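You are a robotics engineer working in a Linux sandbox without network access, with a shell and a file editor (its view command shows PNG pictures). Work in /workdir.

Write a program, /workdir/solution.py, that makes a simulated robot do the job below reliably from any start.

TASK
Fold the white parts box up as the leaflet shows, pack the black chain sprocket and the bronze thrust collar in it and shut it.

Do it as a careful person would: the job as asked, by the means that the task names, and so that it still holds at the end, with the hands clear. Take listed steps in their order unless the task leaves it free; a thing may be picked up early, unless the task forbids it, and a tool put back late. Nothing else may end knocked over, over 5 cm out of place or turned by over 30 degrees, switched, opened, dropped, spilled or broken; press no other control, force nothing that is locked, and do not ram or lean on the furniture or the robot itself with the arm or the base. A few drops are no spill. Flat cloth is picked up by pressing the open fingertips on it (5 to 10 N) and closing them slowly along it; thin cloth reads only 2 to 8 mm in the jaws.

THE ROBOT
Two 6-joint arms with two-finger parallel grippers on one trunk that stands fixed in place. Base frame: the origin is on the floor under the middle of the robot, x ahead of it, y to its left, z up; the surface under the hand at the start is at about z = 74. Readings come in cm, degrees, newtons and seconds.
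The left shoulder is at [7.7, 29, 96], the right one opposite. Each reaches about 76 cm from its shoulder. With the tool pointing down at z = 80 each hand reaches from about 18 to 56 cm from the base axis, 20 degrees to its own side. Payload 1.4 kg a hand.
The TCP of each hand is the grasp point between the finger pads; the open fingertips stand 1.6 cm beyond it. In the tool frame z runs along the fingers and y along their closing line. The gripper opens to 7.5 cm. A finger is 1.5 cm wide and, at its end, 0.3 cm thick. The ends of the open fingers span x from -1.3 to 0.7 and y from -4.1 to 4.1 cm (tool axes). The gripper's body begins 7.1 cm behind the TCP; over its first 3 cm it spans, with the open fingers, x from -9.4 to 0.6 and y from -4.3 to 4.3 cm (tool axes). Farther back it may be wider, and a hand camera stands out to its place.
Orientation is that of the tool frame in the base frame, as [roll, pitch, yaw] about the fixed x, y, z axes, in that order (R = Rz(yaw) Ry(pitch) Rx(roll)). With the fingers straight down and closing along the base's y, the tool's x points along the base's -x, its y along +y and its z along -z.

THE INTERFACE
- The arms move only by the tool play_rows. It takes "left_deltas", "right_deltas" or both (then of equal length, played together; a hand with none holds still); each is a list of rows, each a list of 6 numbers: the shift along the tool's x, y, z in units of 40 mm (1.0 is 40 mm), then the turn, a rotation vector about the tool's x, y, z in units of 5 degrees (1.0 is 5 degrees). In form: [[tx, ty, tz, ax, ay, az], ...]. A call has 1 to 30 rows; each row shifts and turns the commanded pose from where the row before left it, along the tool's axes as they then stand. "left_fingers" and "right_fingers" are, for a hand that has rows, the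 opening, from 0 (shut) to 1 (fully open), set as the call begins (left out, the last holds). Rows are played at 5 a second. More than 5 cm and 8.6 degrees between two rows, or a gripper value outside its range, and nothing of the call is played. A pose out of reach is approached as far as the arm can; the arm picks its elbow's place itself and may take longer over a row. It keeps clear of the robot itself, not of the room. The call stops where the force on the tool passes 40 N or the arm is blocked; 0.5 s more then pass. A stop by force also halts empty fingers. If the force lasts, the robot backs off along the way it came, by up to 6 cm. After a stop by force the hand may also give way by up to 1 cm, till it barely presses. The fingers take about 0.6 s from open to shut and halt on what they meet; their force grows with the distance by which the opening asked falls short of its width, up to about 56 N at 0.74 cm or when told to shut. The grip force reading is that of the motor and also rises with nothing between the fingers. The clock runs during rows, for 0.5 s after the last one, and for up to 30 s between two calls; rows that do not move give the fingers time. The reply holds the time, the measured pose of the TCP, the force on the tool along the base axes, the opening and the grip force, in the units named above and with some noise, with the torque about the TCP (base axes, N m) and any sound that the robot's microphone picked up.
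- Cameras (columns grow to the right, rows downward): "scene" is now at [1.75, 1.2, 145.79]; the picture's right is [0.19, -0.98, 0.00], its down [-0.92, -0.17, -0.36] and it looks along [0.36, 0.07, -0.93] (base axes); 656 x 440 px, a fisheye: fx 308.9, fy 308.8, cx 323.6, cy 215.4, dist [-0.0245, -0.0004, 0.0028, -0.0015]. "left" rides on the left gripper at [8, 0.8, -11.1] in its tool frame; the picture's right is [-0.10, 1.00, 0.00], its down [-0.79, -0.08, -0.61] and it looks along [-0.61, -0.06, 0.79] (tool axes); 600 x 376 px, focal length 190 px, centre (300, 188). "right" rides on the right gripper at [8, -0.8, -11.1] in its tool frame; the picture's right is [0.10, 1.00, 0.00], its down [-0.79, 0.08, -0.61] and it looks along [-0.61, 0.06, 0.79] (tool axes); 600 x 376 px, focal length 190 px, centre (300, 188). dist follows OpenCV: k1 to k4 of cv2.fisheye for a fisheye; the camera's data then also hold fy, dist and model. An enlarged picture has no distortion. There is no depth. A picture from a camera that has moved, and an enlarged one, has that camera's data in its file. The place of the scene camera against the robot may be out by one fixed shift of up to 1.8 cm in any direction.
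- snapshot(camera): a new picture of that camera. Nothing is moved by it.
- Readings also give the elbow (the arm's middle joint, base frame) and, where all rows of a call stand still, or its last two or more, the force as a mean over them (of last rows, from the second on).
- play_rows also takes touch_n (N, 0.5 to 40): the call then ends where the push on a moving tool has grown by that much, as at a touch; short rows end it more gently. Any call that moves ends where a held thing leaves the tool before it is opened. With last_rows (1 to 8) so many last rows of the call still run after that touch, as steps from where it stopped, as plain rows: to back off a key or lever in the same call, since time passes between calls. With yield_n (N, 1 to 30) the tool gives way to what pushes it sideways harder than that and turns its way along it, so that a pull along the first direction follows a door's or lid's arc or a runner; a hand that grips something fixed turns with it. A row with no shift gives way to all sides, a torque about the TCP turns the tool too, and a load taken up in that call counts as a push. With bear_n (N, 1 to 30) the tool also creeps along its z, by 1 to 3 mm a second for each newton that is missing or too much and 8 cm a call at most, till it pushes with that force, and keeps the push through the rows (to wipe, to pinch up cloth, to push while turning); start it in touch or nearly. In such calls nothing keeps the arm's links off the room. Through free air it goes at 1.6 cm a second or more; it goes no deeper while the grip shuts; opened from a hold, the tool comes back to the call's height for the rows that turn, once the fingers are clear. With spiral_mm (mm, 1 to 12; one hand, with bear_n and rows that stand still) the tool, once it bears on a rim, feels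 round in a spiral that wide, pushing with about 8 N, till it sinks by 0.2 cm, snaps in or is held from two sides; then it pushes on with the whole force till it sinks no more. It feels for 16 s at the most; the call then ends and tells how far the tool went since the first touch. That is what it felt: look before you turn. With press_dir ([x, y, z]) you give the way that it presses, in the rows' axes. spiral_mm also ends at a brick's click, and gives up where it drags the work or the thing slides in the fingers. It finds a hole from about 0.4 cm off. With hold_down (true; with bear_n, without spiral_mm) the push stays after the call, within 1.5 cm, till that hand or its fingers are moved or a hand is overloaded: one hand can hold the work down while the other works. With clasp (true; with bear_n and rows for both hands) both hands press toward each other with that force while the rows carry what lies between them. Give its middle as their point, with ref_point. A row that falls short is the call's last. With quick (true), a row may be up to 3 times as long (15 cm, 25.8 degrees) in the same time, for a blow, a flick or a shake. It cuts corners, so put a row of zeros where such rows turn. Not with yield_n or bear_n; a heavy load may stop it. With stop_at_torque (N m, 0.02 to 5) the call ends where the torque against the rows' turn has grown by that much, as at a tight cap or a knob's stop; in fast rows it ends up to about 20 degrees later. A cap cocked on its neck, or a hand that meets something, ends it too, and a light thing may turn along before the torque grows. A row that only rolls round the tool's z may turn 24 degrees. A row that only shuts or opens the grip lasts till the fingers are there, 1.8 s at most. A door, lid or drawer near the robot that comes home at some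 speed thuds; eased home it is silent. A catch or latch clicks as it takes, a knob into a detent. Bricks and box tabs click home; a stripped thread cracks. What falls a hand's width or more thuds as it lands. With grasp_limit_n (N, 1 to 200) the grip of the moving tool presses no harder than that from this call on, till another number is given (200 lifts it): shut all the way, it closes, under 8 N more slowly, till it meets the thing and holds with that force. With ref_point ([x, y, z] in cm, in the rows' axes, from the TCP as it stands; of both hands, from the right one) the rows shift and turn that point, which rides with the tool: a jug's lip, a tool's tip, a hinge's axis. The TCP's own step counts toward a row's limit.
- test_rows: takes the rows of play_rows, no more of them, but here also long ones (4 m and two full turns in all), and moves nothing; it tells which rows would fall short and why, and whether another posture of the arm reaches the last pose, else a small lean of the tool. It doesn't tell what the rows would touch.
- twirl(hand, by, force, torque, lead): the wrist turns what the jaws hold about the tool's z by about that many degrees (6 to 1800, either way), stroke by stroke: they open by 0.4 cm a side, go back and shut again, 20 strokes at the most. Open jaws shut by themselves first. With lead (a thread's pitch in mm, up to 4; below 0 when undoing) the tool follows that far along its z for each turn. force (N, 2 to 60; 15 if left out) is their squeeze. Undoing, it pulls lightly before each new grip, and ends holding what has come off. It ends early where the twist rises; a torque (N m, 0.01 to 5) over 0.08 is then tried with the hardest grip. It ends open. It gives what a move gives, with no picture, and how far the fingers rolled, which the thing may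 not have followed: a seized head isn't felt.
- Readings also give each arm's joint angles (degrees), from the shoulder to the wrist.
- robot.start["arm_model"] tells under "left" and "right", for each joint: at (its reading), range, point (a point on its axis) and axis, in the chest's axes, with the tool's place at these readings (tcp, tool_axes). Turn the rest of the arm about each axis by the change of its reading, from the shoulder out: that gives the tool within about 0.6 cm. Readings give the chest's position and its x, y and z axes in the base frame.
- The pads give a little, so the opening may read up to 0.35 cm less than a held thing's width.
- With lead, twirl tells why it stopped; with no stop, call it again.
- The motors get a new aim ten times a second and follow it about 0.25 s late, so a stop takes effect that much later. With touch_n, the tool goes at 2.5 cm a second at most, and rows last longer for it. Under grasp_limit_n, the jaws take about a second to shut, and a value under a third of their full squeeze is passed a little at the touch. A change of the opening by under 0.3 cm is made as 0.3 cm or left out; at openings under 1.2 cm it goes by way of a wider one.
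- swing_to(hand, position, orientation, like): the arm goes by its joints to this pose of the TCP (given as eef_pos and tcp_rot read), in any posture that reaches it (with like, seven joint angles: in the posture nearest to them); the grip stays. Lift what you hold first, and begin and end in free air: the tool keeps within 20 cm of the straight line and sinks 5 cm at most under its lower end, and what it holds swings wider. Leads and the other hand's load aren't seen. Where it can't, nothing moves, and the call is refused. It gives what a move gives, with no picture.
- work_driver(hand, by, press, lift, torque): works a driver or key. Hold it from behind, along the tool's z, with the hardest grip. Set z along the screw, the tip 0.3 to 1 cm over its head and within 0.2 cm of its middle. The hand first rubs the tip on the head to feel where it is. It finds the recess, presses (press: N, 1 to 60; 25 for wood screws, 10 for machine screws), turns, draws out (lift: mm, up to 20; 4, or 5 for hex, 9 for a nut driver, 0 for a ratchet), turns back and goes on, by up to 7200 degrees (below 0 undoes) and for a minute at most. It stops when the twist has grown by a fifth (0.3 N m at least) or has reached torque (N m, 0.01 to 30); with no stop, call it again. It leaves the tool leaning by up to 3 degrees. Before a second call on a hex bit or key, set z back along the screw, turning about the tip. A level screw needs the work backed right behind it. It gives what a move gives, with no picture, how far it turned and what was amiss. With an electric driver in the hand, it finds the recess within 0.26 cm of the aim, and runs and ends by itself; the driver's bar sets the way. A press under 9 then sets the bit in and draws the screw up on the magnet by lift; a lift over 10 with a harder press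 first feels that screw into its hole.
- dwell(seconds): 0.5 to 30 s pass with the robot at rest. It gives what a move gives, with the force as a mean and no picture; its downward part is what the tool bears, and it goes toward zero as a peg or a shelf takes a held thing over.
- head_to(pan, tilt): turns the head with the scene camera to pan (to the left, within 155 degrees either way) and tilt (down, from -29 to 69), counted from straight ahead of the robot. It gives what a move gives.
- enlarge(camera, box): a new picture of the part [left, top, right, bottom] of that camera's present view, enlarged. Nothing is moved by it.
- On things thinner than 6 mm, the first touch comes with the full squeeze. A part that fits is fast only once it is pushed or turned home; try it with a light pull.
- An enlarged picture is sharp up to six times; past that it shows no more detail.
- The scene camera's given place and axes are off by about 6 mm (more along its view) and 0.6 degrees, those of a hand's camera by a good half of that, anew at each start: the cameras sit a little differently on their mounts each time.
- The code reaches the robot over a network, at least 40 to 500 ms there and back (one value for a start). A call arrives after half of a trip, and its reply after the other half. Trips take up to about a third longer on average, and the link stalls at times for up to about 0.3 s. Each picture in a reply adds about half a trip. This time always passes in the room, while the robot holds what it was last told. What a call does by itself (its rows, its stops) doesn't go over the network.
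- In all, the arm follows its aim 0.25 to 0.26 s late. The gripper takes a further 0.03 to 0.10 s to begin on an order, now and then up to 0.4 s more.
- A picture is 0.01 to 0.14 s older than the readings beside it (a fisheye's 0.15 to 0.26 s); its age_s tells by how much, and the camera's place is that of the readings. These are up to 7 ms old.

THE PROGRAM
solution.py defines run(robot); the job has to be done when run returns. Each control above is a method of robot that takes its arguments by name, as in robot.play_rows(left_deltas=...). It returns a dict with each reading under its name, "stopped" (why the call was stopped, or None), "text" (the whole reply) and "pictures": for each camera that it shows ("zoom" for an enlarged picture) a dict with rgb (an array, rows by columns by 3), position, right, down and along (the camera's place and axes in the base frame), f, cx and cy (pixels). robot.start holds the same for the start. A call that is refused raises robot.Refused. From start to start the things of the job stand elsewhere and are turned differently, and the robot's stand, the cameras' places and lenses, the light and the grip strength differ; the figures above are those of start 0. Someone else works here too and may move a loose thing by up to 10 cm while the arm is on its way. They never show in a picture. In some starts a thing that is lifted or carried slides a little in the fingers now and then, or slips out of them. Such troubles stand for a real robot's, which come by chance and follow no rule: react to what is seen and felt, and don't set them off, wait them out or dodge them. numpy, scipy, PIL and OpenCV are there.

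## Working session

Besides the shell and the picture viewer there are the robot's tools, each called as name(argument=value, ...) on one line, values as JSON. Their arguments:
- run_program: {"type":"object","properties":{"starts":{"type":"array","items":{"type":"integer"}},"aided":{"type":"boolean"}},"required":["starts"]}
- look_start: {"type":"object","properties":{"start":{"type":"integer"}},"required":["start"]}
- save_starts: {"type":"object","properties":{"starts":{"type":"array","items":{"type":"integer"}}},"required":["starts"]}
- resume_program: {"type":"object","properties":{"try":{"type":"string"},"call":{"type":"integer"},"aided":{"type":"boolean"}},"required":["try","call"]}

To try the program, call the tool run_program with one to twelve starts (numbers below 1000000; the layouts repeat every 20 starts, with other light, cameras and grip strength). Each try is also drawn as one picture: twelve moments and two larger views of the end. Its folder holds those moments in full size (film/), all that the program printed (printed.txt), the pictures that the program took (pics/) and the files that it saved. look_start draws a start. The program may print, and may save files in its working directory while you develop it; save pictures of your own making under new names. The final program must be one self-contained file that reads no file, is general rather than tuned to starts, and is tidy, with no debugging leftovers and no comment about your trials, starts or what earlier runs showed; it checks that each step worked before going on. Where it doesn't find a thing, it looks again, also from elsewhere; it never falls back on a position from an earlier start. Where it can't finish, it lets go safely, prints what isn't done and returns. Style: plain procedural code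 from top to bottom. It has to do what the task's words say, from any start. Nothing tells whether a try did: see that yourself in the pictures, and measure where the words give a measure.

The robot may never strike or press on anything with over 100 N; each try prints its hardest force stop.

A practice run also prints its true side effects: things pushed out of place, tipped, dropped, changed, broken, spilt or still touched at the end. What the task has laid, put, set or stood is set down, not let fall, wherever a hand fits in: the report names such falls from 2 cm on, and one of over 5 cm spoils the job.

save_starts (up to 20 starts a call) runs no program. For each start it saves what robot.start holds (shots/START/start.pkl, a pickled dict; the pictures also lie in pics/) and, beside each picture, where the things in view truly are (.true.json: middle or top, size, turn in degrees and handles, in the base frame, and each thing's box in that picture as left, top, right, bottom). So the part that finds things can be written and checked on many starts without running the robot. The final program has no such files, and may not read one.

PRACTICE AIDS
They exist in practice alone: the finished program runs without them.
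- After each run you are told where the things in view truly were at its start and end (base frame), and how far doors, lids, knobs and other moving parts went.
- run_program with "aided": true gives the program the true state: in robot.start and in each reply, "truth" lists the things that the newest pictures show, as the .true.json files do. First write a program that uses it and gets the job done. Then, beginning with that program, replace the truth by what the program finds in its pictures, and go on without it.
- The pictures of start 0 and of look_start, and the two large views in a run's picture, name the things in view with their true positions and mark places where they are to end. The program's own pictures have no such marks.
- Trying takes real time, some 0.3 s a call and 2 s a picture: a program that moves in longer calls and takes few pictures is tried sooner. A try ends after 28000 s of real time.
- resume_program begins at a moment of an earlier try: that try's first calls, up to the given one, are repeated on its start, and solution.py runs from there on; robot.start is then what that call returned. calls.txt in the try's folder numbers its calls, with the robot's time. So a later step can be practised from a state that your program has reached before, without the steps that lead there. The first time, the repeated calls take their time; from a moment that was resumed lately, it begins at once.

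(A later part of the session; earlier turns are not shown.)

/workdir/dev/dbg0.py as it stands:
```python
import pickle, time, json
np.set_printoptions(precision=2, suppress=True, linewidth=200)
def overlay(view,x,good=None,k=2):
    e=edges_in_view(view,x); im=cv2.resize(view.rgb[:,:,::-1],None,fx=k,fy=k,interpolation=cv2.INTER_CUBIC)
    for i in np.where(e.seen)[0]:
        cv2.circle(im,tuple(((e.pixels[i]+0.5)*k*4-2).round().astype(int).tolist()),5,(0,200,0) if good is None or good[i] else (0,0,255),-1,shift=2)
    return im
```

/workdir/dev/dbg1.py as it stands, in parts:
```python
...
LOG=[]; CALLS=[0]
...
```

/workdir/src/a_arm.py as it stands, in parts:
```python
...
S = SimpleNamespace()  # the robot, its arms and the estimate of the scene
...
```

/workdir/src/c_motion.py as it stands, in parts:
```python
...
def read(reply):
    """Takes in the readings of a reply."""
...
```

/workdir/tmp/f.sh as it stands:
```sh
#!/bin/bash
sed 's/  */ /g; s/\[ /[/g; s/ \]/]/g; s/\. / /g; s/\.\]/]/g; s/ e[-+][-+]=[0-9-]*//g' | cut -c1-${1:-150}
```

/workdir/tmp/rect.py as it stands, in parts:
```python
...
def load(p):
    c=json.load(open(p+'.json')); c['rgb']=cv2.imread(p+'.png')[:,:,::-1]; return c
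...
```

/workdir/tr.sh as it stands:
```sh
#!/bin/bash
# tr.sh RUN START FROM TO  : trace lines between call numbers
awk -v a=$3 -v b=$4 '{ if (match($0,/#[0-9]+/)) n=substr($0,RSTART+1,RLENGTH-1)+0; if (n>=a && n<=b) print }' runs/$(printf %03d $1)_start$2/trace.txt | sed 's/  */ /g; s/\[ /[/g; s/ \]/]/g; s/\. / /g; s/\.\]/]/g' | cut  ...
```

```bash
cd /workdir; ./tr.sh 41 18 501 580 400 | tmp/f.sh 250; ls runs/041_start18 runs/041_start18/film
```

```text
== 1038 #501 let_go front=90 top=80 inner=99 flap=95 s-=91 w-=90 s+=89 w+=92 B[37.6, -8.7, 74.1],174,0
== 1038 #501 CHECKPOINT 12 front=90 top=80 inner=99 flap=95 s-=91 w-=90 s+=89 w+=92 B[37.6, -8.7, 74.1],174,0
#502 travel:9 r [-0 22 17] d [0.1 -0.1 -0.3] F [4 1 -2] op 7.50 g 0 front=90 top=80 inner=99 flap=95 s-=91 w-=90 s+=89 w+=92 B[37.6, -8.7, 74.1],174,0
 look 35 #503 r ok=True 133/0.69 dpose [-0 0.1] 0.4 {} 0.1s top=80 inner=99 flap=95 s-=91 w-=90 s+=89 w+=92 B[37.6, -8.7, 74.1],174,0
#504 lift_lid:10 r [2 27.2 2.8] d [0.1 0 -0] F [-1 -1 3] op 4.00 g 0 top=80 inner=99 flap=95 s-=91 w-=90 s+=89 w+=92 B[37.6, -8.7, 74.1],174,0
#505 lift_lid:11 r [2 27.2 2.8] d [0.1 0.2 -0.1] F [-0 -1 5] op 0.24 g 29 top=80 inner=99 flap=95 s-=91 w-=90 s+=89 w+=92 B[37.6, -8.7, 74.1],174,0
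#506 lift_lid:12 r [2 20 15.7] d [-0.2 -0.3 -0.3] F [5 4 -1] op 0.24 g 29 top=80 inner=99 back=11 lid=11 flap=100 s-=91 w-=90 s+=89 w+=92 B[38.1, -5.7, 75.8],175,12
#507 lift_lid:13 r [2 20 15.7] d [-0.1 -0.3 -0.2] F [4 4 -2] op 0.24 g 29 top=80 inner=99 back=11 lid=10 flap=100 s-=91 w-=90 s+=89 w+=92 B[38.1, -5.7, 75.8],174,13
#508 lift_lid:14 r [2 25 9.3] d [-0.2 -0.2 -0.2] F [-4 -3 -1] op 0.23 g 29 top=80 inner=99 back=11 lid=9 flap=95 s-=91 w-=90 s+=89 w+=92 B[38.1, -8.3, 74.3],174,1
#509 lift_lid:15 r [2 25 9.3] d [-0.1 -0 -0.1] F [-4 -2 -1] op 4.03 g 0 top=80 inner=99 flap=95 s-=91 w-=90 s+=89 w+=92 B[38.1, -8.3, 74.1],174,0
#510 lift_lid:16 r [2 23 13.2] d [0.1 -0 -0.1] F [1 1 -4] op 4.03 g 0 top=80 inner=99 flap=95 s-=91 w-=90 s+=89 w+=92 B[38.1, -8.3, 74.1],174,0
#511 rise:5 r [2 23 16] d [-0.2 -0.1 -0.1] F [-0 0 -3] op 4.03 g 0 top=80 inner=99 flap=95 s-=91 w-=90 s+=89 w+=92 B[38.1, -8.3, 74.1],174,0
#512 travel:9 r [-0 22 17] d [0 0.2 -0.1] F [-0 -1 -1] op 7.50 g 0 top=80 inner=99 flap=95 s-=91 w-=90 s+=89 w+=92 B[38.1, -8.3, 74.1],174,0
 look 36 #513 r ok=False 0/0.00 dpose [-0.5 -0.3] 0.4 {'back': 6.0} 0.3s top=80 inner=99 flap=95 s-=91 w-=90 s+=89 w+=92 B[38.1, -8.3, 74.1],174,0
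 look 37 #513 r ok=False 0/0.00 dpose [-0.5 -0.3] 0.4 {'back': 6.0} 0.3s top=80 inner=99 flap=95 s-=91 w-=90 s+=89 w+=92 B[38.1, -8.3, 74.1],174,0
VISION RESET
#514 lift_lid:10 r [2 27.3 2.7] d [0 0 0] F [-1 -2 1] op 4.00 g 0 top=80 inner=99 flap=95 s-=91 w-=90 s+=89 w+=92 B[38.1, -8.3, 74.1],174,0
#515 lift_lid:11 r [2 27.3 2.7] d [-0 0.1 -0.1] F [-1 -1 4] op 0.24 g 29 top=80 inner=99 flap=94 s-=91 w-=90 s+=89 w+=92 B[37.9, -8.5, 74.2],174,0
#516 lift_lid:12 r [2 20 15.7] d [-0.2 -0.3 -0.4] F [5 3 -3] op 0.24 g 29 top=80 inner=99 back=11 lid=10 flap=100 s-=91 w-=90 s+=89 w+=92 B[38.4, -5.4, 75.8],174,13
#517 lift_lid:13 r [2 20 15.7] d [-0.2 -0.3 -0.3] F [4 4 -2] op 0.24 g 29 top=80 inner=99 back=11 lid=10 flap=100 s-=91 w-=90 s+=89 w+=92 B[38.5, -5.4, 75.8],174,13
#518 lift_lid:14 r [2 25.1 9.4] d [-0 -0.2 -0.4] F [-6 -3 -2] op 0.23 g 29 top=80 inner=99 back=11 lid=9 flap=95 s-=91 w-=90 s+=89 w+=92 B[38.4, -8.1, 74.3],173,1
#519 lift_lid:15 r [2 25.1 9.4] d [-0.1 -0.1 -0.2] F [-4 -3 -0] op 4.03 g 0 top=80 inner=99 flap=95 s-=91 w-=90 s+=89 w+=92 B[38.4, -8.1, 74.1],173,0
#520 lift_lid:16 r [2 23.1 13.3] d [0 -0 -0.1] F [1 1 -2] op 4.03 g 0 top=80 inner=99 flap=95 s-=91 w-=90 s+=89 w+=92 B[38.4, -8.1, 74.1],173,0
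#521 rise:5 r [2 23.1 16] d [-0.2 -0.1 -0.2] F [0 2 -2] op 4.03 g 0 top=80 inner=99 flap=95 s-=91 w-=90 s+=89 w+=92 B[38.4, -8.1, 74.1],173,0
#522 travel:9 r [-0 22 17] d [0.1 0.3 -0.1] F [-1 -1 -2] op 7.50 g 0 top=80 inner=99 flap=95 s-=91 w-=90 s+=89 w+=92 B[38.4, -8.1, 74.1],173,0
 look 38 #523 r ok=False 0/0.00 dpose [-0.2 -0.4] 1.1 {'back': 6.0} 0.4s top=80 inner=99 flap=95 s-=91 w-=90 s+=89 w+=92 B[38.4, -8.1, 74.1],173,0
 look 39 #523 r ok=False 0/0.00 dpose [-0.2 -0.4] 1.1 {'back': 6.0} 0.4s top=80 inner=99 flap=95 s-=91 w-=90 s+=89 w+=92 B[38.4, -8.1, 74.1],173,0
VISION RESET
#524 lift_lid:10 r [2 27.3 2.8] d [0.1 0 -0.1] F [-0 -1 3] op 4.00 g 0 top=80 inner=99 flap=95 s-=91 w-=90 s+=89 w+=92 B[38.4, -8.1, 74.1],173,0
#525 lift_lid:11 r [2 27.3 2.8] d [-0 0.2 -0.2] F [-1 -1 2] op 0.23 g 32 top=80 inner=99 flap=95 s-=91 w-=90 s+=89 w+=92 B[38.2, -8.4, 74.1],174,0
#526 lift_lid:12 r [2 20 15.7] d [-0.1 -0.2 -0.4] F [5 4 -1] op 0.23 g 32 top=80 inner=99 back=11 lid=10 flap=100 s-=91 w-=90 s+=89 w+=92 B[38.7, -5.3, 75.8],174,12
#527 lift_lid:13 r [2 20 15.7] d [-0.1 -0.3 -0.3] F [4 3 -1] op 0.23 g 33 top=80 inner=99 back=11 lid=10 flap=100 s-=91 w-=90 s+=89 w+=92 B[38.7, -5.3, 75.8],174,13
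#528 lift_lid:14 r [2 25.1 9.4] d [-0.1 -0.1 -0.2] F [-6 -3 -1] op 0.23 g 32 top=80 inner=99 back=11 lid=10 flap=94 s-=91 w-=90 s+=89 w+=92 B[38.7, -8.0, 74.3],173,1
#529 lift_lid:15 r [2 25.1 9.4] d [0 -0 -0.1] F [-4 -2 -0] op 4.03 g 0 top=80 inner=99 flap=94 s-=91 w-=90 s+=89 w+=92 B[38.7, -8.0, 74.1],173,0
#530 lift_lid:16 r [2 23.1 13.3] d [0.1 0.1 -0.2] F [0 1 -3] op 4.03 g 0 top=80 inner=99 flap=94 s-=91 w-=90 s+=89 w+=92 B[38.7, -8.0, 74.1],173,0
#532 let_go:6 r [2 23.1 13.3] d [0 0 -0] F [1 1 -3] op 7.50 g 0 top=80 inner=99 flap=94 s-=91 w-=90 s+=89 w+=92 B[38.7, -8.0, 74.1],173,0
#533 let_go:7 r [2 21.8 15.7] d [-0 0.1 -0.2] F [-1 2 -3] op 7.50 g 0 top=80 inner=99 flap=94 s-=91 w-=90 s+=89 w+=92 B[38.7, -8.0, 74.1],173,0
#534 rise:5 r [2 21.8 17] d [-0.2 -0 -0.1] F [-0 0 -2] op 7.50 g 0 top=80 inner=99 flap=94 s-=91 w-=90 s+=89 w+=92 B[38.7, -8.0, 74.1],173,0
== 1112 #535 let_go top=80 inner=99 flap=94 s-=91 w-=90 s+=89 w+=92 B[38.7, -8.0, 74.1],173,0
 look 40 #537 s ok=False 0/0.00 dpose [-4.4 -7.3] 4.8 {'back': 6.0} 0.3s top=80 inner=99 flap=94 s-=91 w-=90 s+=89 w+=92 B[38.7, -8.0, 74.1],173,0
VISION RESET
#542 travel:9 r [-8 0 9] d [0.1 -0.3 0.2] F [6 6 -0] op 7.50 g 0 front=90 top=80 inner=99 s-=91 w-=90 s+=89 B[38.7, -8.0, 74.1],173,0
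 look 41 #543 r ok=False 0/0.00 dpose [-0.1 0] 0.2 {} 0.4s front=90 top=80 inner=99 s-=91 w-=90 s+=89 w+=92 B[38.7, -8.0, 74.1],173,0
 look 42 #543 r ok=False 0/0.00 dpose [-0.1 0] 0.2 {} 0.3s front=90 top=80 inner=99 s-=91 w-=90 s+=89 w+=92 B[38.7, -8.0, 74.1],173,0
VISION RESET
#544 carry:2 r [-8 0 3.2] d [0 -0.4 0.3] F [-1 0 2] op 5.00 g 0 front=90 top=80 inner=99 s-=91 w-=90 s+=89 w+=92 B[38.7, -8.0, 74.1],173,0
#545 carry:3 r [-8 0 3.2] d [0.1 -0.4 0.1] F [0 -0 4] op 0.21 g 55 front=90 top=80 inner=99 s-=90 w-=90 s+=89 w+=92 B[39.0, -8.0, 74.1],173,0
#546 carry:7 r [-8 0 3.2] d [-0.6 -0.1 0.2] F [-6 -3 1] op 0.21 g 55 front=90 top=80 inner=99 s-=91 w-=90 s+=89 w+=92 B[31.4, -9.5, 74.1],-178,0
#547 carry:8 r [-8 0 3.2] d [-0.3 -0.3 0.2] F [-3 -2 -0] op 4.01 g 0 front=90 top=80 inner=99 s-=91 w-=90 s+=89 w+=92 B[31.4, -9.5, 74.1],-178,0
== 1133 #547 carry [30.5 -9 -3.1] front=90 top=80 inner=99 s-=91 w-=90 s+=89 w+=92 B[31.4, -9.5, 74.1],-178,0
#548 station:23 r [-8 0 9] d [0 0.1 -0.4] F [0 1 -3] op 4.01 g 0 front=90 top=80 inner=99 s-=91 w-=90 s+=89 w+=92 B[31.4, -9.5, 74.1],-178,0
 look 43 #549 r ok=False 0/0.00 dpose [-0.9 0.5] -0.8 {} 0.1s front=90 top=80 inner=99 s-=91 w-=90 s+=89 w+=92 B[31.4, -9.5, 74.1],-178,0
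 look 44 #549 r ok=False 0/0.00 dpose [-0.9 0.5] -0.8 {} 0.2s front=90 top=80 inner=99 s-=91 w-=90 s+=89 w+=92 B[31.4, -9.5, 74.1],-178,0
VISION RESET
#550 rise:5 r [-7.1 -0.3 16] d [-0.4 -0.1 -0.3] F [0 -1 -2] op 4.01 g 0 front=90 top=80 inner=99 s-=91 w-=90 s+=89 w+=92 B[31.4, -9.5, 74.1],-178,0
#551 travel:9 r [-0 22 17] d [-0.1 0.2 -0] F [-4 -1 1] op 7.50 g 0 front=90 top=80 inner=99 flap=94 s-=91 w-=90 s+=89 w+=92 B[31.4, -9.5, 74.1],-178,0
 look 45 #552 r ok=False 0/0.00 dpose [-0 0.2] -0.1 {} 0.2s top=80 inner=99 flap=94 s-=91 w-=90 s+=89 w+=92 B[31.4, -9.5, 74.1],-178,0
 look 46 #552 r ok=True 125/0.71 dpose [0.1 -0.2] 0.1 {} 0.2s top=80 inner=99 flap=94 s-=91 w-=90 s+=89 w+=92 B[31.4, -9.5, 74.1],-178,0
#553 lift_lid:10 r [2 27.3 2.8] d [0.1 -0.1 -0.1] F [-1 -2 3] op 4.00 g 0 top=80 inner=99 flap=94 s-=91 w-=90 s+=89 w+=92 B[31.4, -9.5, 74.1],-178,0
#554 lift_lid:11 r [2 27.3 2.8] d [0.1 0 -0.3] F [-1 -2 3] op 0.23 g 33 top=80 inner=99 flap=93 s-=91 w-=90 s+=89 w+=92 B[31.4, -9.6, 74.1],-178,0
#555 lift_lid:12 r [2 20 15.7] d [-0.1 -0.2 -0.5] F [4 3 -2] op 0.23 g 33 top=80 inner=99 back=11 lid=10 flap=100 s-=91 w-=90 s+=89 w+=92 B[31.5, -6.7, 75.8],-178,12
#556 lift_lid:13 r [2 20 15.7] d [-0.1 -0.3 -0.4] F [4 3 -2] op 0.23 g 32 top=80 inner=99 back=11 lid=10 flap=100 s-=91 w-=90 s+=89 w+=92 B[31.5, -6.7, 75.8],-178,12
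#557 lift_lid:14 r [2 25.1 9.4] d [0 -0.1 -0.2] F [-4 -1 -1] op 0.23 g 32 top=80 inner=99 back=11 lid=9 flap=93 s-=91 w-=90 s+=89 w+=92 B[31.8, -9.3, 74.4],-178,1
#558 lift_lid:15 r [2 25.1 9.4] d [-0 -0.1 -0.2] F [-2 -1 -1] op 4.03 g 0 top=80 inner=99 flap=93 s-=91 w-=90 s+=89 w+=92 B[31.8, -9.3, 74.1],-178,0
#559 lift_lid:16 r [2 23.2 13.3] d [0 -0.1 -0.1] F [1 1 -3] op 4.03 g 0 top=80 inner=99 flap=93 s-=91 w-=90 s+=89 w+=92 B[31.8, -9.3, 74.1],-178,0
#560 rise:5 r [2 23.2 16] d [-0.2 -0.1 -0.1] F [1 0 -2] op 4.03 g 0 top=80 inner=99 flap=93 s-=91 w-=90 s+=89 w+=92 B[31.8, -9.3, 74.1],-178,0
#561 travel:9 r [-0 22 17] d [0.1 0.2 -0.1] F [5 -1 -2] op 7.50 g 0 top=80 inner=99 flap=93 s-=91 w-=90 s+=89 w+=92 B[31.8, -9.3, 74.1],-178,0
 look 47 #562 r ok=True 141/0.79 dpose [-0.1 -0.2] -0.3 {'s-': 2.3, 's+': -2.8} 0.4s top=80 inner=99 flap=93 s-=91 w-=90 s+=89 w+=92 B[31.8, -9.3, 74.1],-178,0
#563 lift_lid:10 r [2 27.3 2.6] d [0.2 -0.1 -0.2] F [-0 -1 3] op 4.00 g 0 top=80 inner=99 flap=93 s-=91 w-=90 s+=89 w+=92 B[31.8, -9.3, 74.1],-178,0
#564 lift_lid:11 r [2 27.3 2.6] d [0.1 -0.1 -0.2] F [-2 -0 5] op 0.24 g 29 top=80 inner=99 flap=94 s-=91 w-=90 s+=89 w+=92 B[31.8, -9.3, 74.2],-178,0
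#565 lift_lid:12 r [2 20 15.7] d [0 -0.3 -0.5] F [4 3 -1] op 0.24 g 29 top=80 inner=99 back=11 lid=11 flap=100 s-=91 w-=90 s+=89 w+=92 B[31.6, -6.3, 75.8],-178,12
#566 lift_lid:13 r [2 20 15.7] d [0 -0.4 -0.4] F [4 2 -1] op 0.24 g 30 top=80 inner=99 back=11 lid=10 flap=100 s-=91 w-=90 s+=89 w+=92 B[31.6, -6.3, 75.8],-178,12
#567 lift_lid:14 r [2 25.1 9.4] d [-0 -0.2 -0.2] F [-4 -3 -2] op 0.23 g 28 top=80 inner=99 back=11 lid=9 flap=94 s-=91 w-=90 s+=89 w+=92 B[32.0, -9.0, 74.4],-179,2
#568 lift_lid:15 r [2 25.1 9.4] d [-0.1 -0.2 -0.2] F [-5 -2 -1] op 4.03 g 0 top=80 inner=99 flap=94 s-=91 w-=90 s+=89 w+=92 B[32.0, -9.0, 74.1],-179,0
#569 lift_lid:16 r [2 23.1 13.3] d [0.2 -0.1 -0.1] F [1 2 -2] op 4.03 g 0 top=80 inner=99 flap=94 s-=91 w-=90 s+=89 w+=92 B[32.0, -9.0, 74.1],-179,0
#570 rise:5 r [2 23.1 16] d [-0.2 -0.2 -0.1] F [-1 1 -2] op 4.03 g 0 top=80 inner=99 flap=94 s-=91 w-=90 s+=89 w+=92 B[32.0, -9.0, 74.1],-179,0
#571 travel:9 r [-0 22 17] d [0.2 0.1 -0.1] F [5 -1 -1] op 7.50 g 0 top=80 inner=99 flap=94 s-=91 w-=90 s+=89 w+=92 B[32.0, -9.0, 74.1],-179,0
 look 48 #572 r ok=True 123/0.73 dpose [-0.1 -0.2] 0.5 {'s-': 2.6, 's+': -2.9} 0.5s top=80 inner=99 flap=94 s-=91 w-=90 s+=89 w+=92 B[32.0, -9.0, 74.1],-179,0
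#573 lift_lid:10 r [2 27.3 2.7] d [0.2 -0.1 -0.1] F [-1 -1 2] op 4.00 g 0 top=80 inner=99 flap=94 s-=91 w-=90 s+=89 w+=92 B[32.0, -9.0, 74.1],-179,0
#574 lift_lid:11 r [2 27.3 2.7] d [0.1 -0 -0.1] F [-1 -3 5] op 0.23 g 33 top=80 inner=99 flap=94 s-=91 w-=90 s+=89 w+=92 B[32.0, -9.0, 74.2],-178,0
#575 lift_lid:12 r [2 20 15.7] d [-0.1 -0.4 -0.5] F [3 4 -1] op 0.23 g 33 top=80 inner=99 back=11 lid=10 flap=100 s-=91 w-=90 s+=89 w+=92 B[32.0, -6.1, 75.8],-178,12
#576 lift_lid:13 r [2 20 15.7] d [-0 -0.4 -0.4] F [4 2 -2] op 0.23 g 32 top=80 inner=99 back=11 lid=10 flap=100 s-=91 w-=90 s+=89 w+=92 B[32.0, -6.1, 75.8],-178,12
#577 lift_lid:14 r [2 25.1 9.4] d [-0.1 -0.2 -0.2] F [-4 -3 -2] op 0.23 g 32 top=80 inner=99 back=11 lid=9 flap=94 s-=91 w-=90 s+=89 w+=92 B[32.4, -8.8, 74.4],-179,1
#578 lift_lid:15 r [2 25.1 9.4] d [-0.1 -0.2 -0.2] F [-5 -2 -1] op 4.03 g 0 top=80 inner=99 flap=94 s-=91 w-=90 s+=89 w+=92 B[32.4, -8.8, 74.1],-179,0
#579 lift_lid:16 r [2 23.1 13.3] d [0.1 -0.2 -0] F [0 1 -2] op 4.03 g 0 top=80 inner=99 flap=94 s-=91 w-=90 s+=89 w+=92 B[32.4, -8.8, 74.1],-179,0
runs/041_start18:
calls.txt
ck_10.pkl
ck_11.pkl
ck_12.pkl
ck_13.pkl
ck_14.pkl
ck_8.pkl
ck_9.pkl
ck_pressed.pkl
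film
film.png
log.pkl
pics
printed.txt
solution.py
trace.txt

runs/041_start18/film:
00_551s.png
01_612s.png
02_685s.png
03_764s.png
04_849s.png
05_948s.png
06_1011s.png
07_1067s.png
08_1115s.png
09_1178s.png
10_1279s.png
11_1363s.png
```

```bash
cd /workdir; cat tmp/v2.py tmp/v3.py tmp/steps.py tmp/sub.py; ./tr.sh 41 18 292 501 400 | grep -E "look|==|RESET|>>" | tmp/f.sh 170 | sed 's/front=90 top=80 inner=99//' 
```

```text
# v2.py RUN start:look,start:look...  replay looks, overlay the last fit (green good, red not)
import sys,json,pickle,glob,time
src=''.join(open(f).read() for f in sorted(glob.glob('src/[a-y]_*.py'))); exec(compile(src,'SRC','exec')); exec(open('dev/dbg0.py').read())
ims=[]; _fit=fit
def fit(*a):
    global LAST; LAST=_fit(*a); return LAST
for item in sys.argv[2].split(','):
    n,k=item.split(':'); S.arms,LOG,S.table_edge=pickle.load(open(glob.glob(f'runs/{int(sys.argv[1]):03d}_start{n}/log.pkl')[0],'rb'))
    v,x0,c0,cr,xt,ro=LOG[int(k)]; S.x,S.cov=x0.copy(),c0.copy(); ok=see(v,cr,ro); x,_,seen,good=LAST; d=x-xt
    print(item,ok,good.sum(),seen.sum(),cr,'start',(x0-xt)[:2].round(1),np.degrees((x0-xt)[2]).round(1),'end',d[:2].round(1),np.degrees(d[2]).round(1),{n:(round(np.degrees(x[SLOT[n]])),round(np.degrees(xt[SLOT[n]]))) for n in NAMES[1:] if abs(d[SLOT[n]])>.05})
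    ims.append(overlay(v,x,good,1))
H=max(i.shape[0] for i in ims); ims=[cv2.copyMakeBorder(i[:,:600],0,H-i.shape[0],0,0,0) for i in ims]; ims+=[ims[0]*0]*(len(ims)%2)
cv2.imwrite('tmp/a.png',np.vstack([np.hstack(ims[i:i+2]) for i in range(0,len(ims),2)]))
# replay all logged looks: v3.py RUN...
import sys,json,pickle,glob,time
src=''.join(open(f).read() for f in sorted(glob.glob('src/[a-y]_*.py'))); exec(compile(src,'SRC','exec')); exec(open('dev/dbg0.py').read())
short=lambda n: n if isinstance(n,str) else n[0][0]+''.join('-+'[k>0] for k in n[1:])
for r in sys.argv[1:]:
  for f in sorted(glob.glob(f'runs/{r}*/log.pkl')):
    S.arms,LOG,S.table_edge=pickle.load(open(f,'rb')); print(f); 
    for k,(v,x0,c0,cr,xt,ro) in enumerate(LOG):
        if k<9 and '-a' not in sys.argv or abs((x0-xt)[2])>.2: continue
        S.x,S.cov=x0.copy(),c0.copy(); t=time.time(); ok=see(v,cr,ro); second=not ok
        if second: loosen(POSE,[1.2,1.2,.06]); ok=see(v,cr,ro)
        d=S.x-xt
        if ok and not second and S.share>.85 and abs(d[CREASES]).max()<.04 and '-v' not in sys.argv: continue
        print('  2nd' if second else '',end='')
        print(' ',k,v.name[0],ok,S.good.sum() if ok else 0,round(S.share,2) if ok else 0,'from',(x0-xt)[:2].round(1),np.degrees((x0-xt)[2]).round(),'to',d[:2].round(1),np.degrees(d[2]).round(1),'sd',np.sqrt(np.diag(S.cov)[:2]).round(1),{short(n):(round(angle(n)),round(np.degrees(xt[SLOT[n]]))) for n in NAMES[1:] if abs(d[SLOT[n]])>.04},f'{time.time()-t:.1f}s')
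steps=list_steps()
for k,(do,ways,*goal) in enumerate(steps):
    S.next_steps=[step[1] for step in steps[k+1:]]; do(ways,*goal)
def sub(p,*pairs):
    s=open(p).read()
    for a,b in zip(pairs[::2],pairs[1::2]):
        assert s.count(a)==1,(p,a,s.count(a)); s=s.replace(a,b)
    open(p,'w').write(s)
def between(p,a,b,new):
    s=open(p).read(); i=s.index(a); j=s.index(b,i) if b else len(s); open(p,'w').write(s[:i]+new+s[j:])
== 625 #292 roll_front  s-=89 s+=91 B[35.9, 8.3, 74.2],175,0
== 625 #292 CHECKPOINT 8  s-=89 s+=91 B[35.9, 8.3, 74.2],175,0
== 628 #293 rolled  s-=89 s+=91 B[35.9, 8.3, 74.2],175,0
 look 2 #296 r ok=True 114/0.98 dpose [0.1 0.3] -0.7 {'top': 9.7, 'e++': 14.0} 0.2s top=80 s-=89 s+=91 B[35.9, 8.3, 74.2],175,0
VISION RESET
== 653 #304 prise w- r top=80 s-=89 w-=19 s+=91 B[36.2, 8.3, 74.1],175,0
 look 3 #307 r ok=True 114/0.98 dpose [0 0.2] -0.2 {} 0.5s front=90 top=80 s-=89 w-=19 s+=91 B[36.2, 8.3, 74.1],175,0
== 675 #315 prise w- r top=80 s-=89 w-=42 s+=91 B[35.6, 8.8, 74.2],172,0
 look 4 #318 r ok=True 99/0.97 dpose [-0 0.2] -0.1 {} 0.3s front=90 top=80 s-=89 w-=42 s+=91 B[35.6, 8.8, 74.2],172,0
== 699 #325 bend w- r top=80 s-=89 w-=76 s+=91 B[36.2, 8.9, 74.2],172,0
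 look 5 #327 r ok=True 95/0.96 dpose [0.1 0.3] -0.6 {} 0.8s front=90 top=80 s-=89 w-=76 s+=91 B[36.2, 8.9, 74.2],172,0
== 720 #335 press_over w- r 159.3 top=80 s-=89 w-=90 s+=91 B[36.1, 9.0, 74.2],171,0
 look 6 #337 r ok=True 111/0.86 dpose [0.1 0.2] -0.1 {} 0.6s front=90 top=80 s-=89 w-=90 s+=91 B[36.1, 9.0, 74.2],171,0
== 722 #337 CHECKPOINT 9 front=90 top=80 s-=89 w-=90 s+=91 B[36.1, 9.0, 74.2],171,0
 look 7 #340 l ok=True 75/0.87 dpose [0.1 0.1] 0.0 {'inner': -8.9} 0.2s  s-=89 w-=90 s+=91 B[36.1, 9.0, 74.2],171,0
VISION RESET
== 739 #344 carry [42.5 9 -3.4]  s-=89 w-=90 s+=90 B[42.1, 9.1, 74.2],163,0
 look 8 #346 l ok=True 80/0.88 dpose [-0 0.1] 0.2 {} 0.1s  s-=89 w-=90 s+=90 B[42.1, 9.1, 74.2],163,0
 look 9 #349 r ok=True 100/0.93 dpose [0 0.2] 0.1 {} 0.2s  s-=89 w-=90 s+=90 B[42.1, 9.1, 74.2],163,0
== 767 #357 prise w+ r  s-=89 w-=90 s+=90 w+=26 B[42.4, 9.1, 74.1],164,0
 look 10 #359 r ok=True 93/0.91 dpose [0.2 0.2] -0.0 {} 0.5s  s-=89 w-=90 s+=90 w+=26 B[42.4, 9.1, 74.1],164,0
== 780 #363 bend w+ r  s-=89 w-=90 s+=90 w+=24 B[42.3, 9.0, 74.2],164,0
 look 11 #365 r ok=True 93/0.91 dpose [0.2 0.3] -0.1 {} 0.3s  s-=89 w-=90 s+=90 w+=24 B[42.3, 9.0, 74.2],164,0
== 800 #373 prise w+ r  s-=89 w-=90 s+=90 w+=78 B[42.4, 9.1, 74.2],166,0
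 look 12 #375 r ok=False 0/0.00 dpose [0.1 0.2] -2.1 {'w+': -53.0} 0.4s  s-=89 w-=90 s+=90 w+=78 B[42.4, 9.1, 74.2],166,0
 look 13 #375 r ok=False 0/0.00 dpose [0.1 0.2] -2.1 {'w+': -53.0} 0.5s  s-=89 w-=90 s+=90 w+=78 B[42.4, 9.1, 74.2],166,0
VISION RESET
== 822 #383 press_over w+ r 159.3  s-=89 w-=90 s+=90 w+=92 B[42.4, 9.2, 74.2],166,0
 look 14 #385 r ok=True 107/0.93 dpose [-0 0.3] -0.4 {} 0.8s  s-=89 w-=90 s+=90 w+=92 B[42.4, 9.2, 74.2],166,0
== 823 #385 CHECKPOINT 10  s-=89 w-=90 s+=90 w+=92 B[42.4, 9.2, 74.2],166,0
 look 15 #387 r ok=True 184/0.80 dpose [0 0.2] -0.3 {} 0.1s  s-=89 w-=90 s+=90 w+=92 B[42.4, 9.2, 74.2],166,0
== 849 #395 prise flap r  flap=24 s-=89 w-=90 s+=90 w+=92 B[42.4, 9.4, 74.1],166,0
 look 16 #397 r ok=True 182/0.80 dpose [0.2 0.1] -0.4 {} 0.4s  flap=24 s-=89 w-=90 s+=90 w+=92 B[42.4, 9.4, 74.1],166,0
== 862 #401 bend flap r  flap=19 s-=89 w-=90 s+=90 w+=92 B[42.3, 9.1, 74.2],166,0
 look 17 #403 r ok=True 188/0.80 dpose [0.3 0.3] -0.5 {'e++': -2.1} 0.3s  flap=19 s-=89 w-=90 s+=90 w+=92 B[42.3, 9.1, 74.2],166,0
== 883 #411 prise flap r  flap=74 s-=89 w-=90 s+=90 w+=92 B[42.4, 9.3, 74.2],165,0
 look 18 #413 r ok=False 0/0.00 dpose [0.2 0.1] 0.5 {'flap': -48.5, 'e++': -2.1} 0.5s  flap=74 s-=89 w-=90 s+=90 w+=92 B[42.4, 9.3, 74.2],165,0
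 look 19 #413 r ok=False 0/0.00 dpose [0.2 0.1] 0.5 {'flap': -48.5, 'e++': -2.1} 0.4s  flap=74 s-=89 w-=90 s+=90 w+=92 B[42.4, 9.3, 74.2],165,0
VISION RESET
== 905 #421 press_over flap r 166.1  flap=95 s-=89 w-=90 s+=90 w+=92 B[42.4, 9.2, 74.2],165,0
 look 20 #423 r ok=True 173/0.78 dpose [0.2 0.2] 0.4 {'flap': -13.9} 0.6s  flap=95 s-=89 w-=90 s+=90 w+=92 B[42.4, 9.2, 74.2],165,0
VISION RESET
== 906 #423 CHECKPOINT 11  flap=95 s-=89 w-=90 s+=90 w+=92 B[42.4, 9.2, 74.2],165,0
 look 21 #426 l ok=False 0/0.00 dpose [0.3 0.3] 0.5 {} 0.2s  s-=89 w-=90 s+=90 B[42.4, 9.2, 74.2],165,0
 look 22 #426 l ok=False 0/0.00 dpose [0.3 0.3] 0.5 {} 0.2s  s-=89 w-=90 s+=90 B[42.4, 9.2, 74.2],165,0
VISION RESET
== 924 #430 carry [33.5 6 -3.4]  s-=91 w-=90 s+=90 w+=92 B[34.3, 5.6, 74.2],166,0
 look 23 #432 l ok=False 0/0.00 dpose [-0.8 0.4] -0.5 {'s-': -2.2} 0.2s  s-=91 w-=90 s+=90 w+=92 B[34.3, 5.6, 74.2],166,0
 look 24 #432 l ok=False 0/0.00 dpose [-0.8 0.4] -0.5 {'s-': -2.2} 0.2s  s-=91 w-=90 s+=90 w+=92 B[34.3, 5.6, 74.2],166,0
VISION RESET
 look 25 #435 r ok=True 77/0.83 dpose [-0 0.3] -0.3 {} 0.2s  flap=95 s-=91 s+=90 w+=92 B[34.3, 5.6, 74.2],166,0
 look 26 #450 r ok=True 81/0.84 dpose [-0.1 0.3] -0.3 {} 0.1s  flap=95 s-=91 s+=90 w+=92 B[34.4, 5.6, 74.1],166,0
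 >> stopped in row 3 (right hand): the held thing left the tool; the commanded pose is now the measured one
== 977 #462 let_go  flap=95 s-=91 w-=90 s+=90 w+=92 B[34.4, 5.6, 74.1],166,0
 look 27 #464 s ok=True 67/0.72 dpose [-0.1 -0.2] -0.1 {} 0.3s  flap=95 w-=90 s+=90 w+=92 B[34.4, 5.6, 74.1],166,0
 look 28 #468 r ok=True 78/0.79 dpose [-0 0.1] -0.3 {'e++': 2.1} 0.2s  s-=91 w-=90 s+=90 w+=92 B[34.4, 5.6, 74.1],166,0
 >> stopped in row 1 (right hand): the held thing left the tool; the commanded pose is now the measured one
== 1009 #483 let_go  flap=95 w-=90 s+=89 w+=92 B[34.2, 5.6, 74.1],166,0
 look 29 #485 s ok=True 65/0.71 dpose [-0.1 -0] 0.2 {'e++': 2.1} 0.2s  flap=95 w-=90 s+=89 w+=92 B[34.2, 5.6, 74.1],166,0
 look 30 #489 r ok=False 0/0.00 dpose [-0.1 -0] 0.2 {'e++': 2.1} 0.1s  s-=91 s+=89 w+=92 B[34.2, 5.6, 74.1],166,0
 look 31 #489 r ok=False 0/0.00 dpose [-0.1 -0] 0.2 {'e++': 2.1} 0.2s  s-=91 s+=89 w+=92 B[34.2, 5.6, 74.1],166,0
VISION RESET
== 1028 #493 carry [38 -9 -3.2]  s-=91 s+=89 w+=92 B[37.6, -8.7, 74.1],174,0
 look 32 #495 r ok=False 0/0.00 dpose [0.4 -0.3] 0.2 {} 0.2s  s-=91 s+=89 w+=92 B[37.6, -8.7, 74.1],174,0
 look 33 #495 r ok=False 0/0.00 dpose [0.4 -0.3] 0.2 {} 0.3s  s-=91 s+=89 w+=92 B[37.6, -8.7, 74.1],174,0
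VISION RESET
 look 34 #497 r ok=True 75/0.80 dpose [0 0.2] 0.3 {} 0.1s  s-=91 w-=90 s+=89 w+=92 B[37.6, -8.7, 74.1],174,0
== 1038 #501 let_go  flap=95 s-=91 w-=90 s+=89 w+=92 B[37.6, -8.7, 74.1],174,0
== 1038 #501 CHECKPOINT 12  flap=95 s-=91 w-=90 s+=89 w+=92 B[37.6, -8.7, 74.1],174,0
```

```bash
cd /workdir; python3 tmp/v2.py 41 18:20,18:21,18:30,18:36,18:25,18:45
```

```text
18:20 True 173 223 {'flap': (0, np.float64(118.0))} start [0.3 0.3] 0.4 end [0.2 0.2] 0.4 {'flap': (81, 95)}
18:21 False 66 102 {} start [0.3 0.3] 0.5 end [0.2 0.2] 0.5 {}
18:30 False 55 118 {} start [-0.1 -0. ] 0.2 end [-0.   0.1] -0.0 {('ear', -1, 1): (87, 84)}
18:36 False 133 209 {'back': (0, 30)} start [-0.5 -0.3] 0.4 end [ 0.1 -0.2] -0.0 {}
18:25 True 77 93 {} start [0.1 0.3] -0.2 end [-0.   0.3] -0.3 {}
18:45 False 119 178 {} start [-0.   0.2] -0.1 end [-0.   0.1] -0.0 {}
```

View /workdir/tmp/a.png

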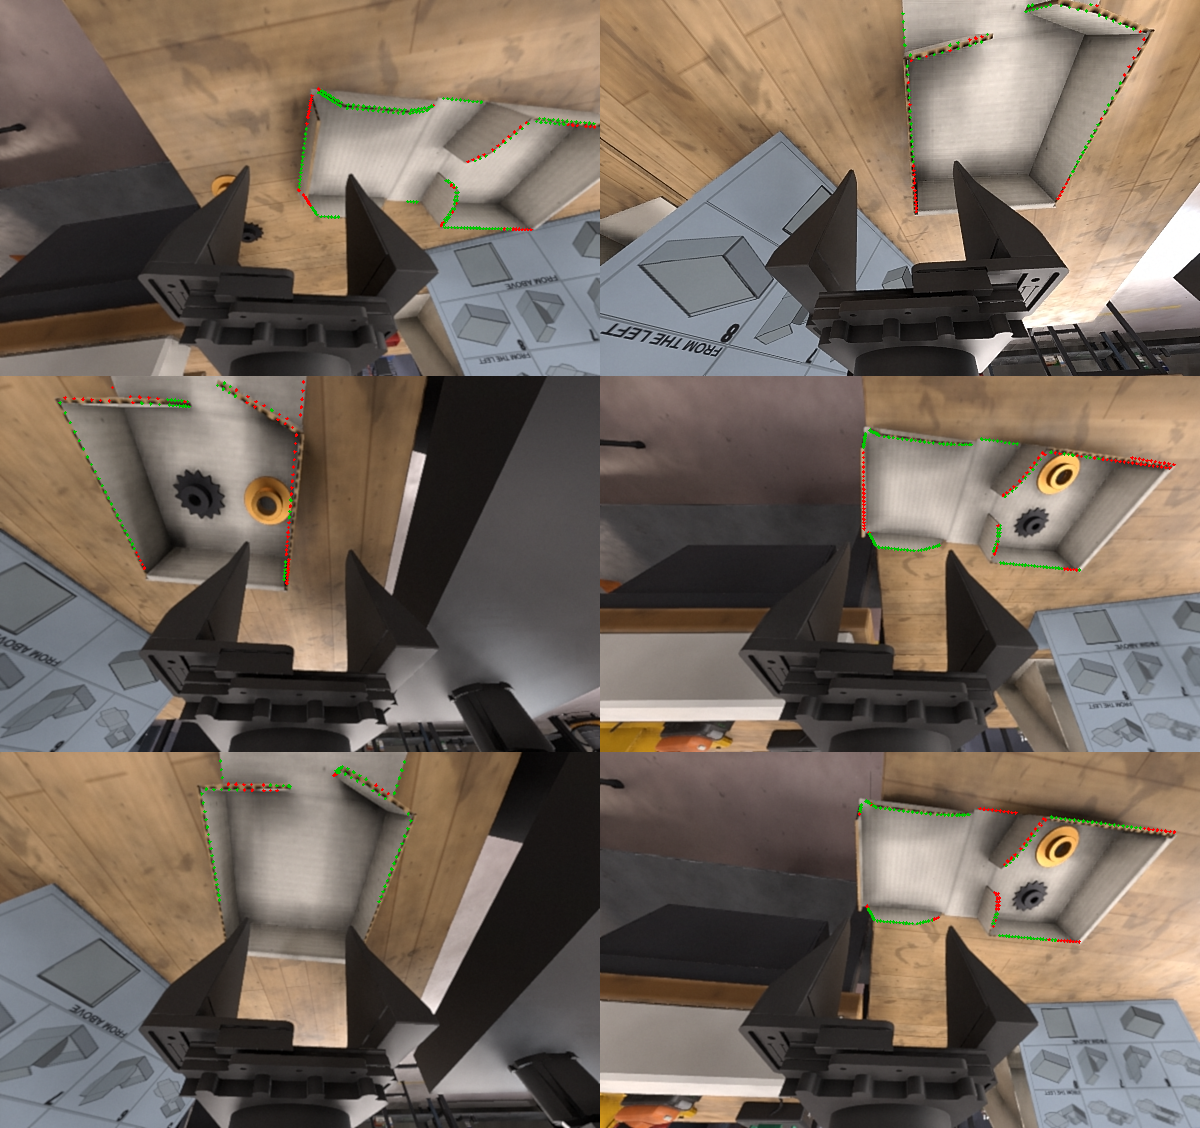

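```bash
cd /workdir; cat > tmp/z.py <<'E'
import sys,pickle,glob
src=''.join(open(f).read() for f in sorted(glob.glob('src/[a-y]_*.py'))); exec(compile(src,'SRC','exec')); exec(open('dev/dbg0.py').read())
S.arms,LOG,S.table_edge=pickle.load(open('runs/041_start18/log.pkl','rb'))
out=[]
for k,(a,b,c,d) in ((21,(285,0,565,230)),(20,(280,70,560,300))):
    im=LOG[k][0].rgb[b:d,a:c].astype(np.float32); w=np.clip(2.2*(im[...,1:].min(2)-0.55*im[...,0])+30,0,255)
    out.append(np.hstack([cv2.resize(x.astype(np.uint8),None,fx=2,fy=2,interpolation=cv2.INTER_CUBIC) for x in (im[...,::-1],np.dstack([w]*3))]))
cv2.imwrite('tmp/a.png',np.vstack(out))
E
python3 tmp/z.py; ls runs | tail -12
```

```text
037_start3
037_start6
038_start0
038_start18
038_start3
039_start0
039_start14
039_start18
039_start4
039_start8
040_start18
041_start18
```

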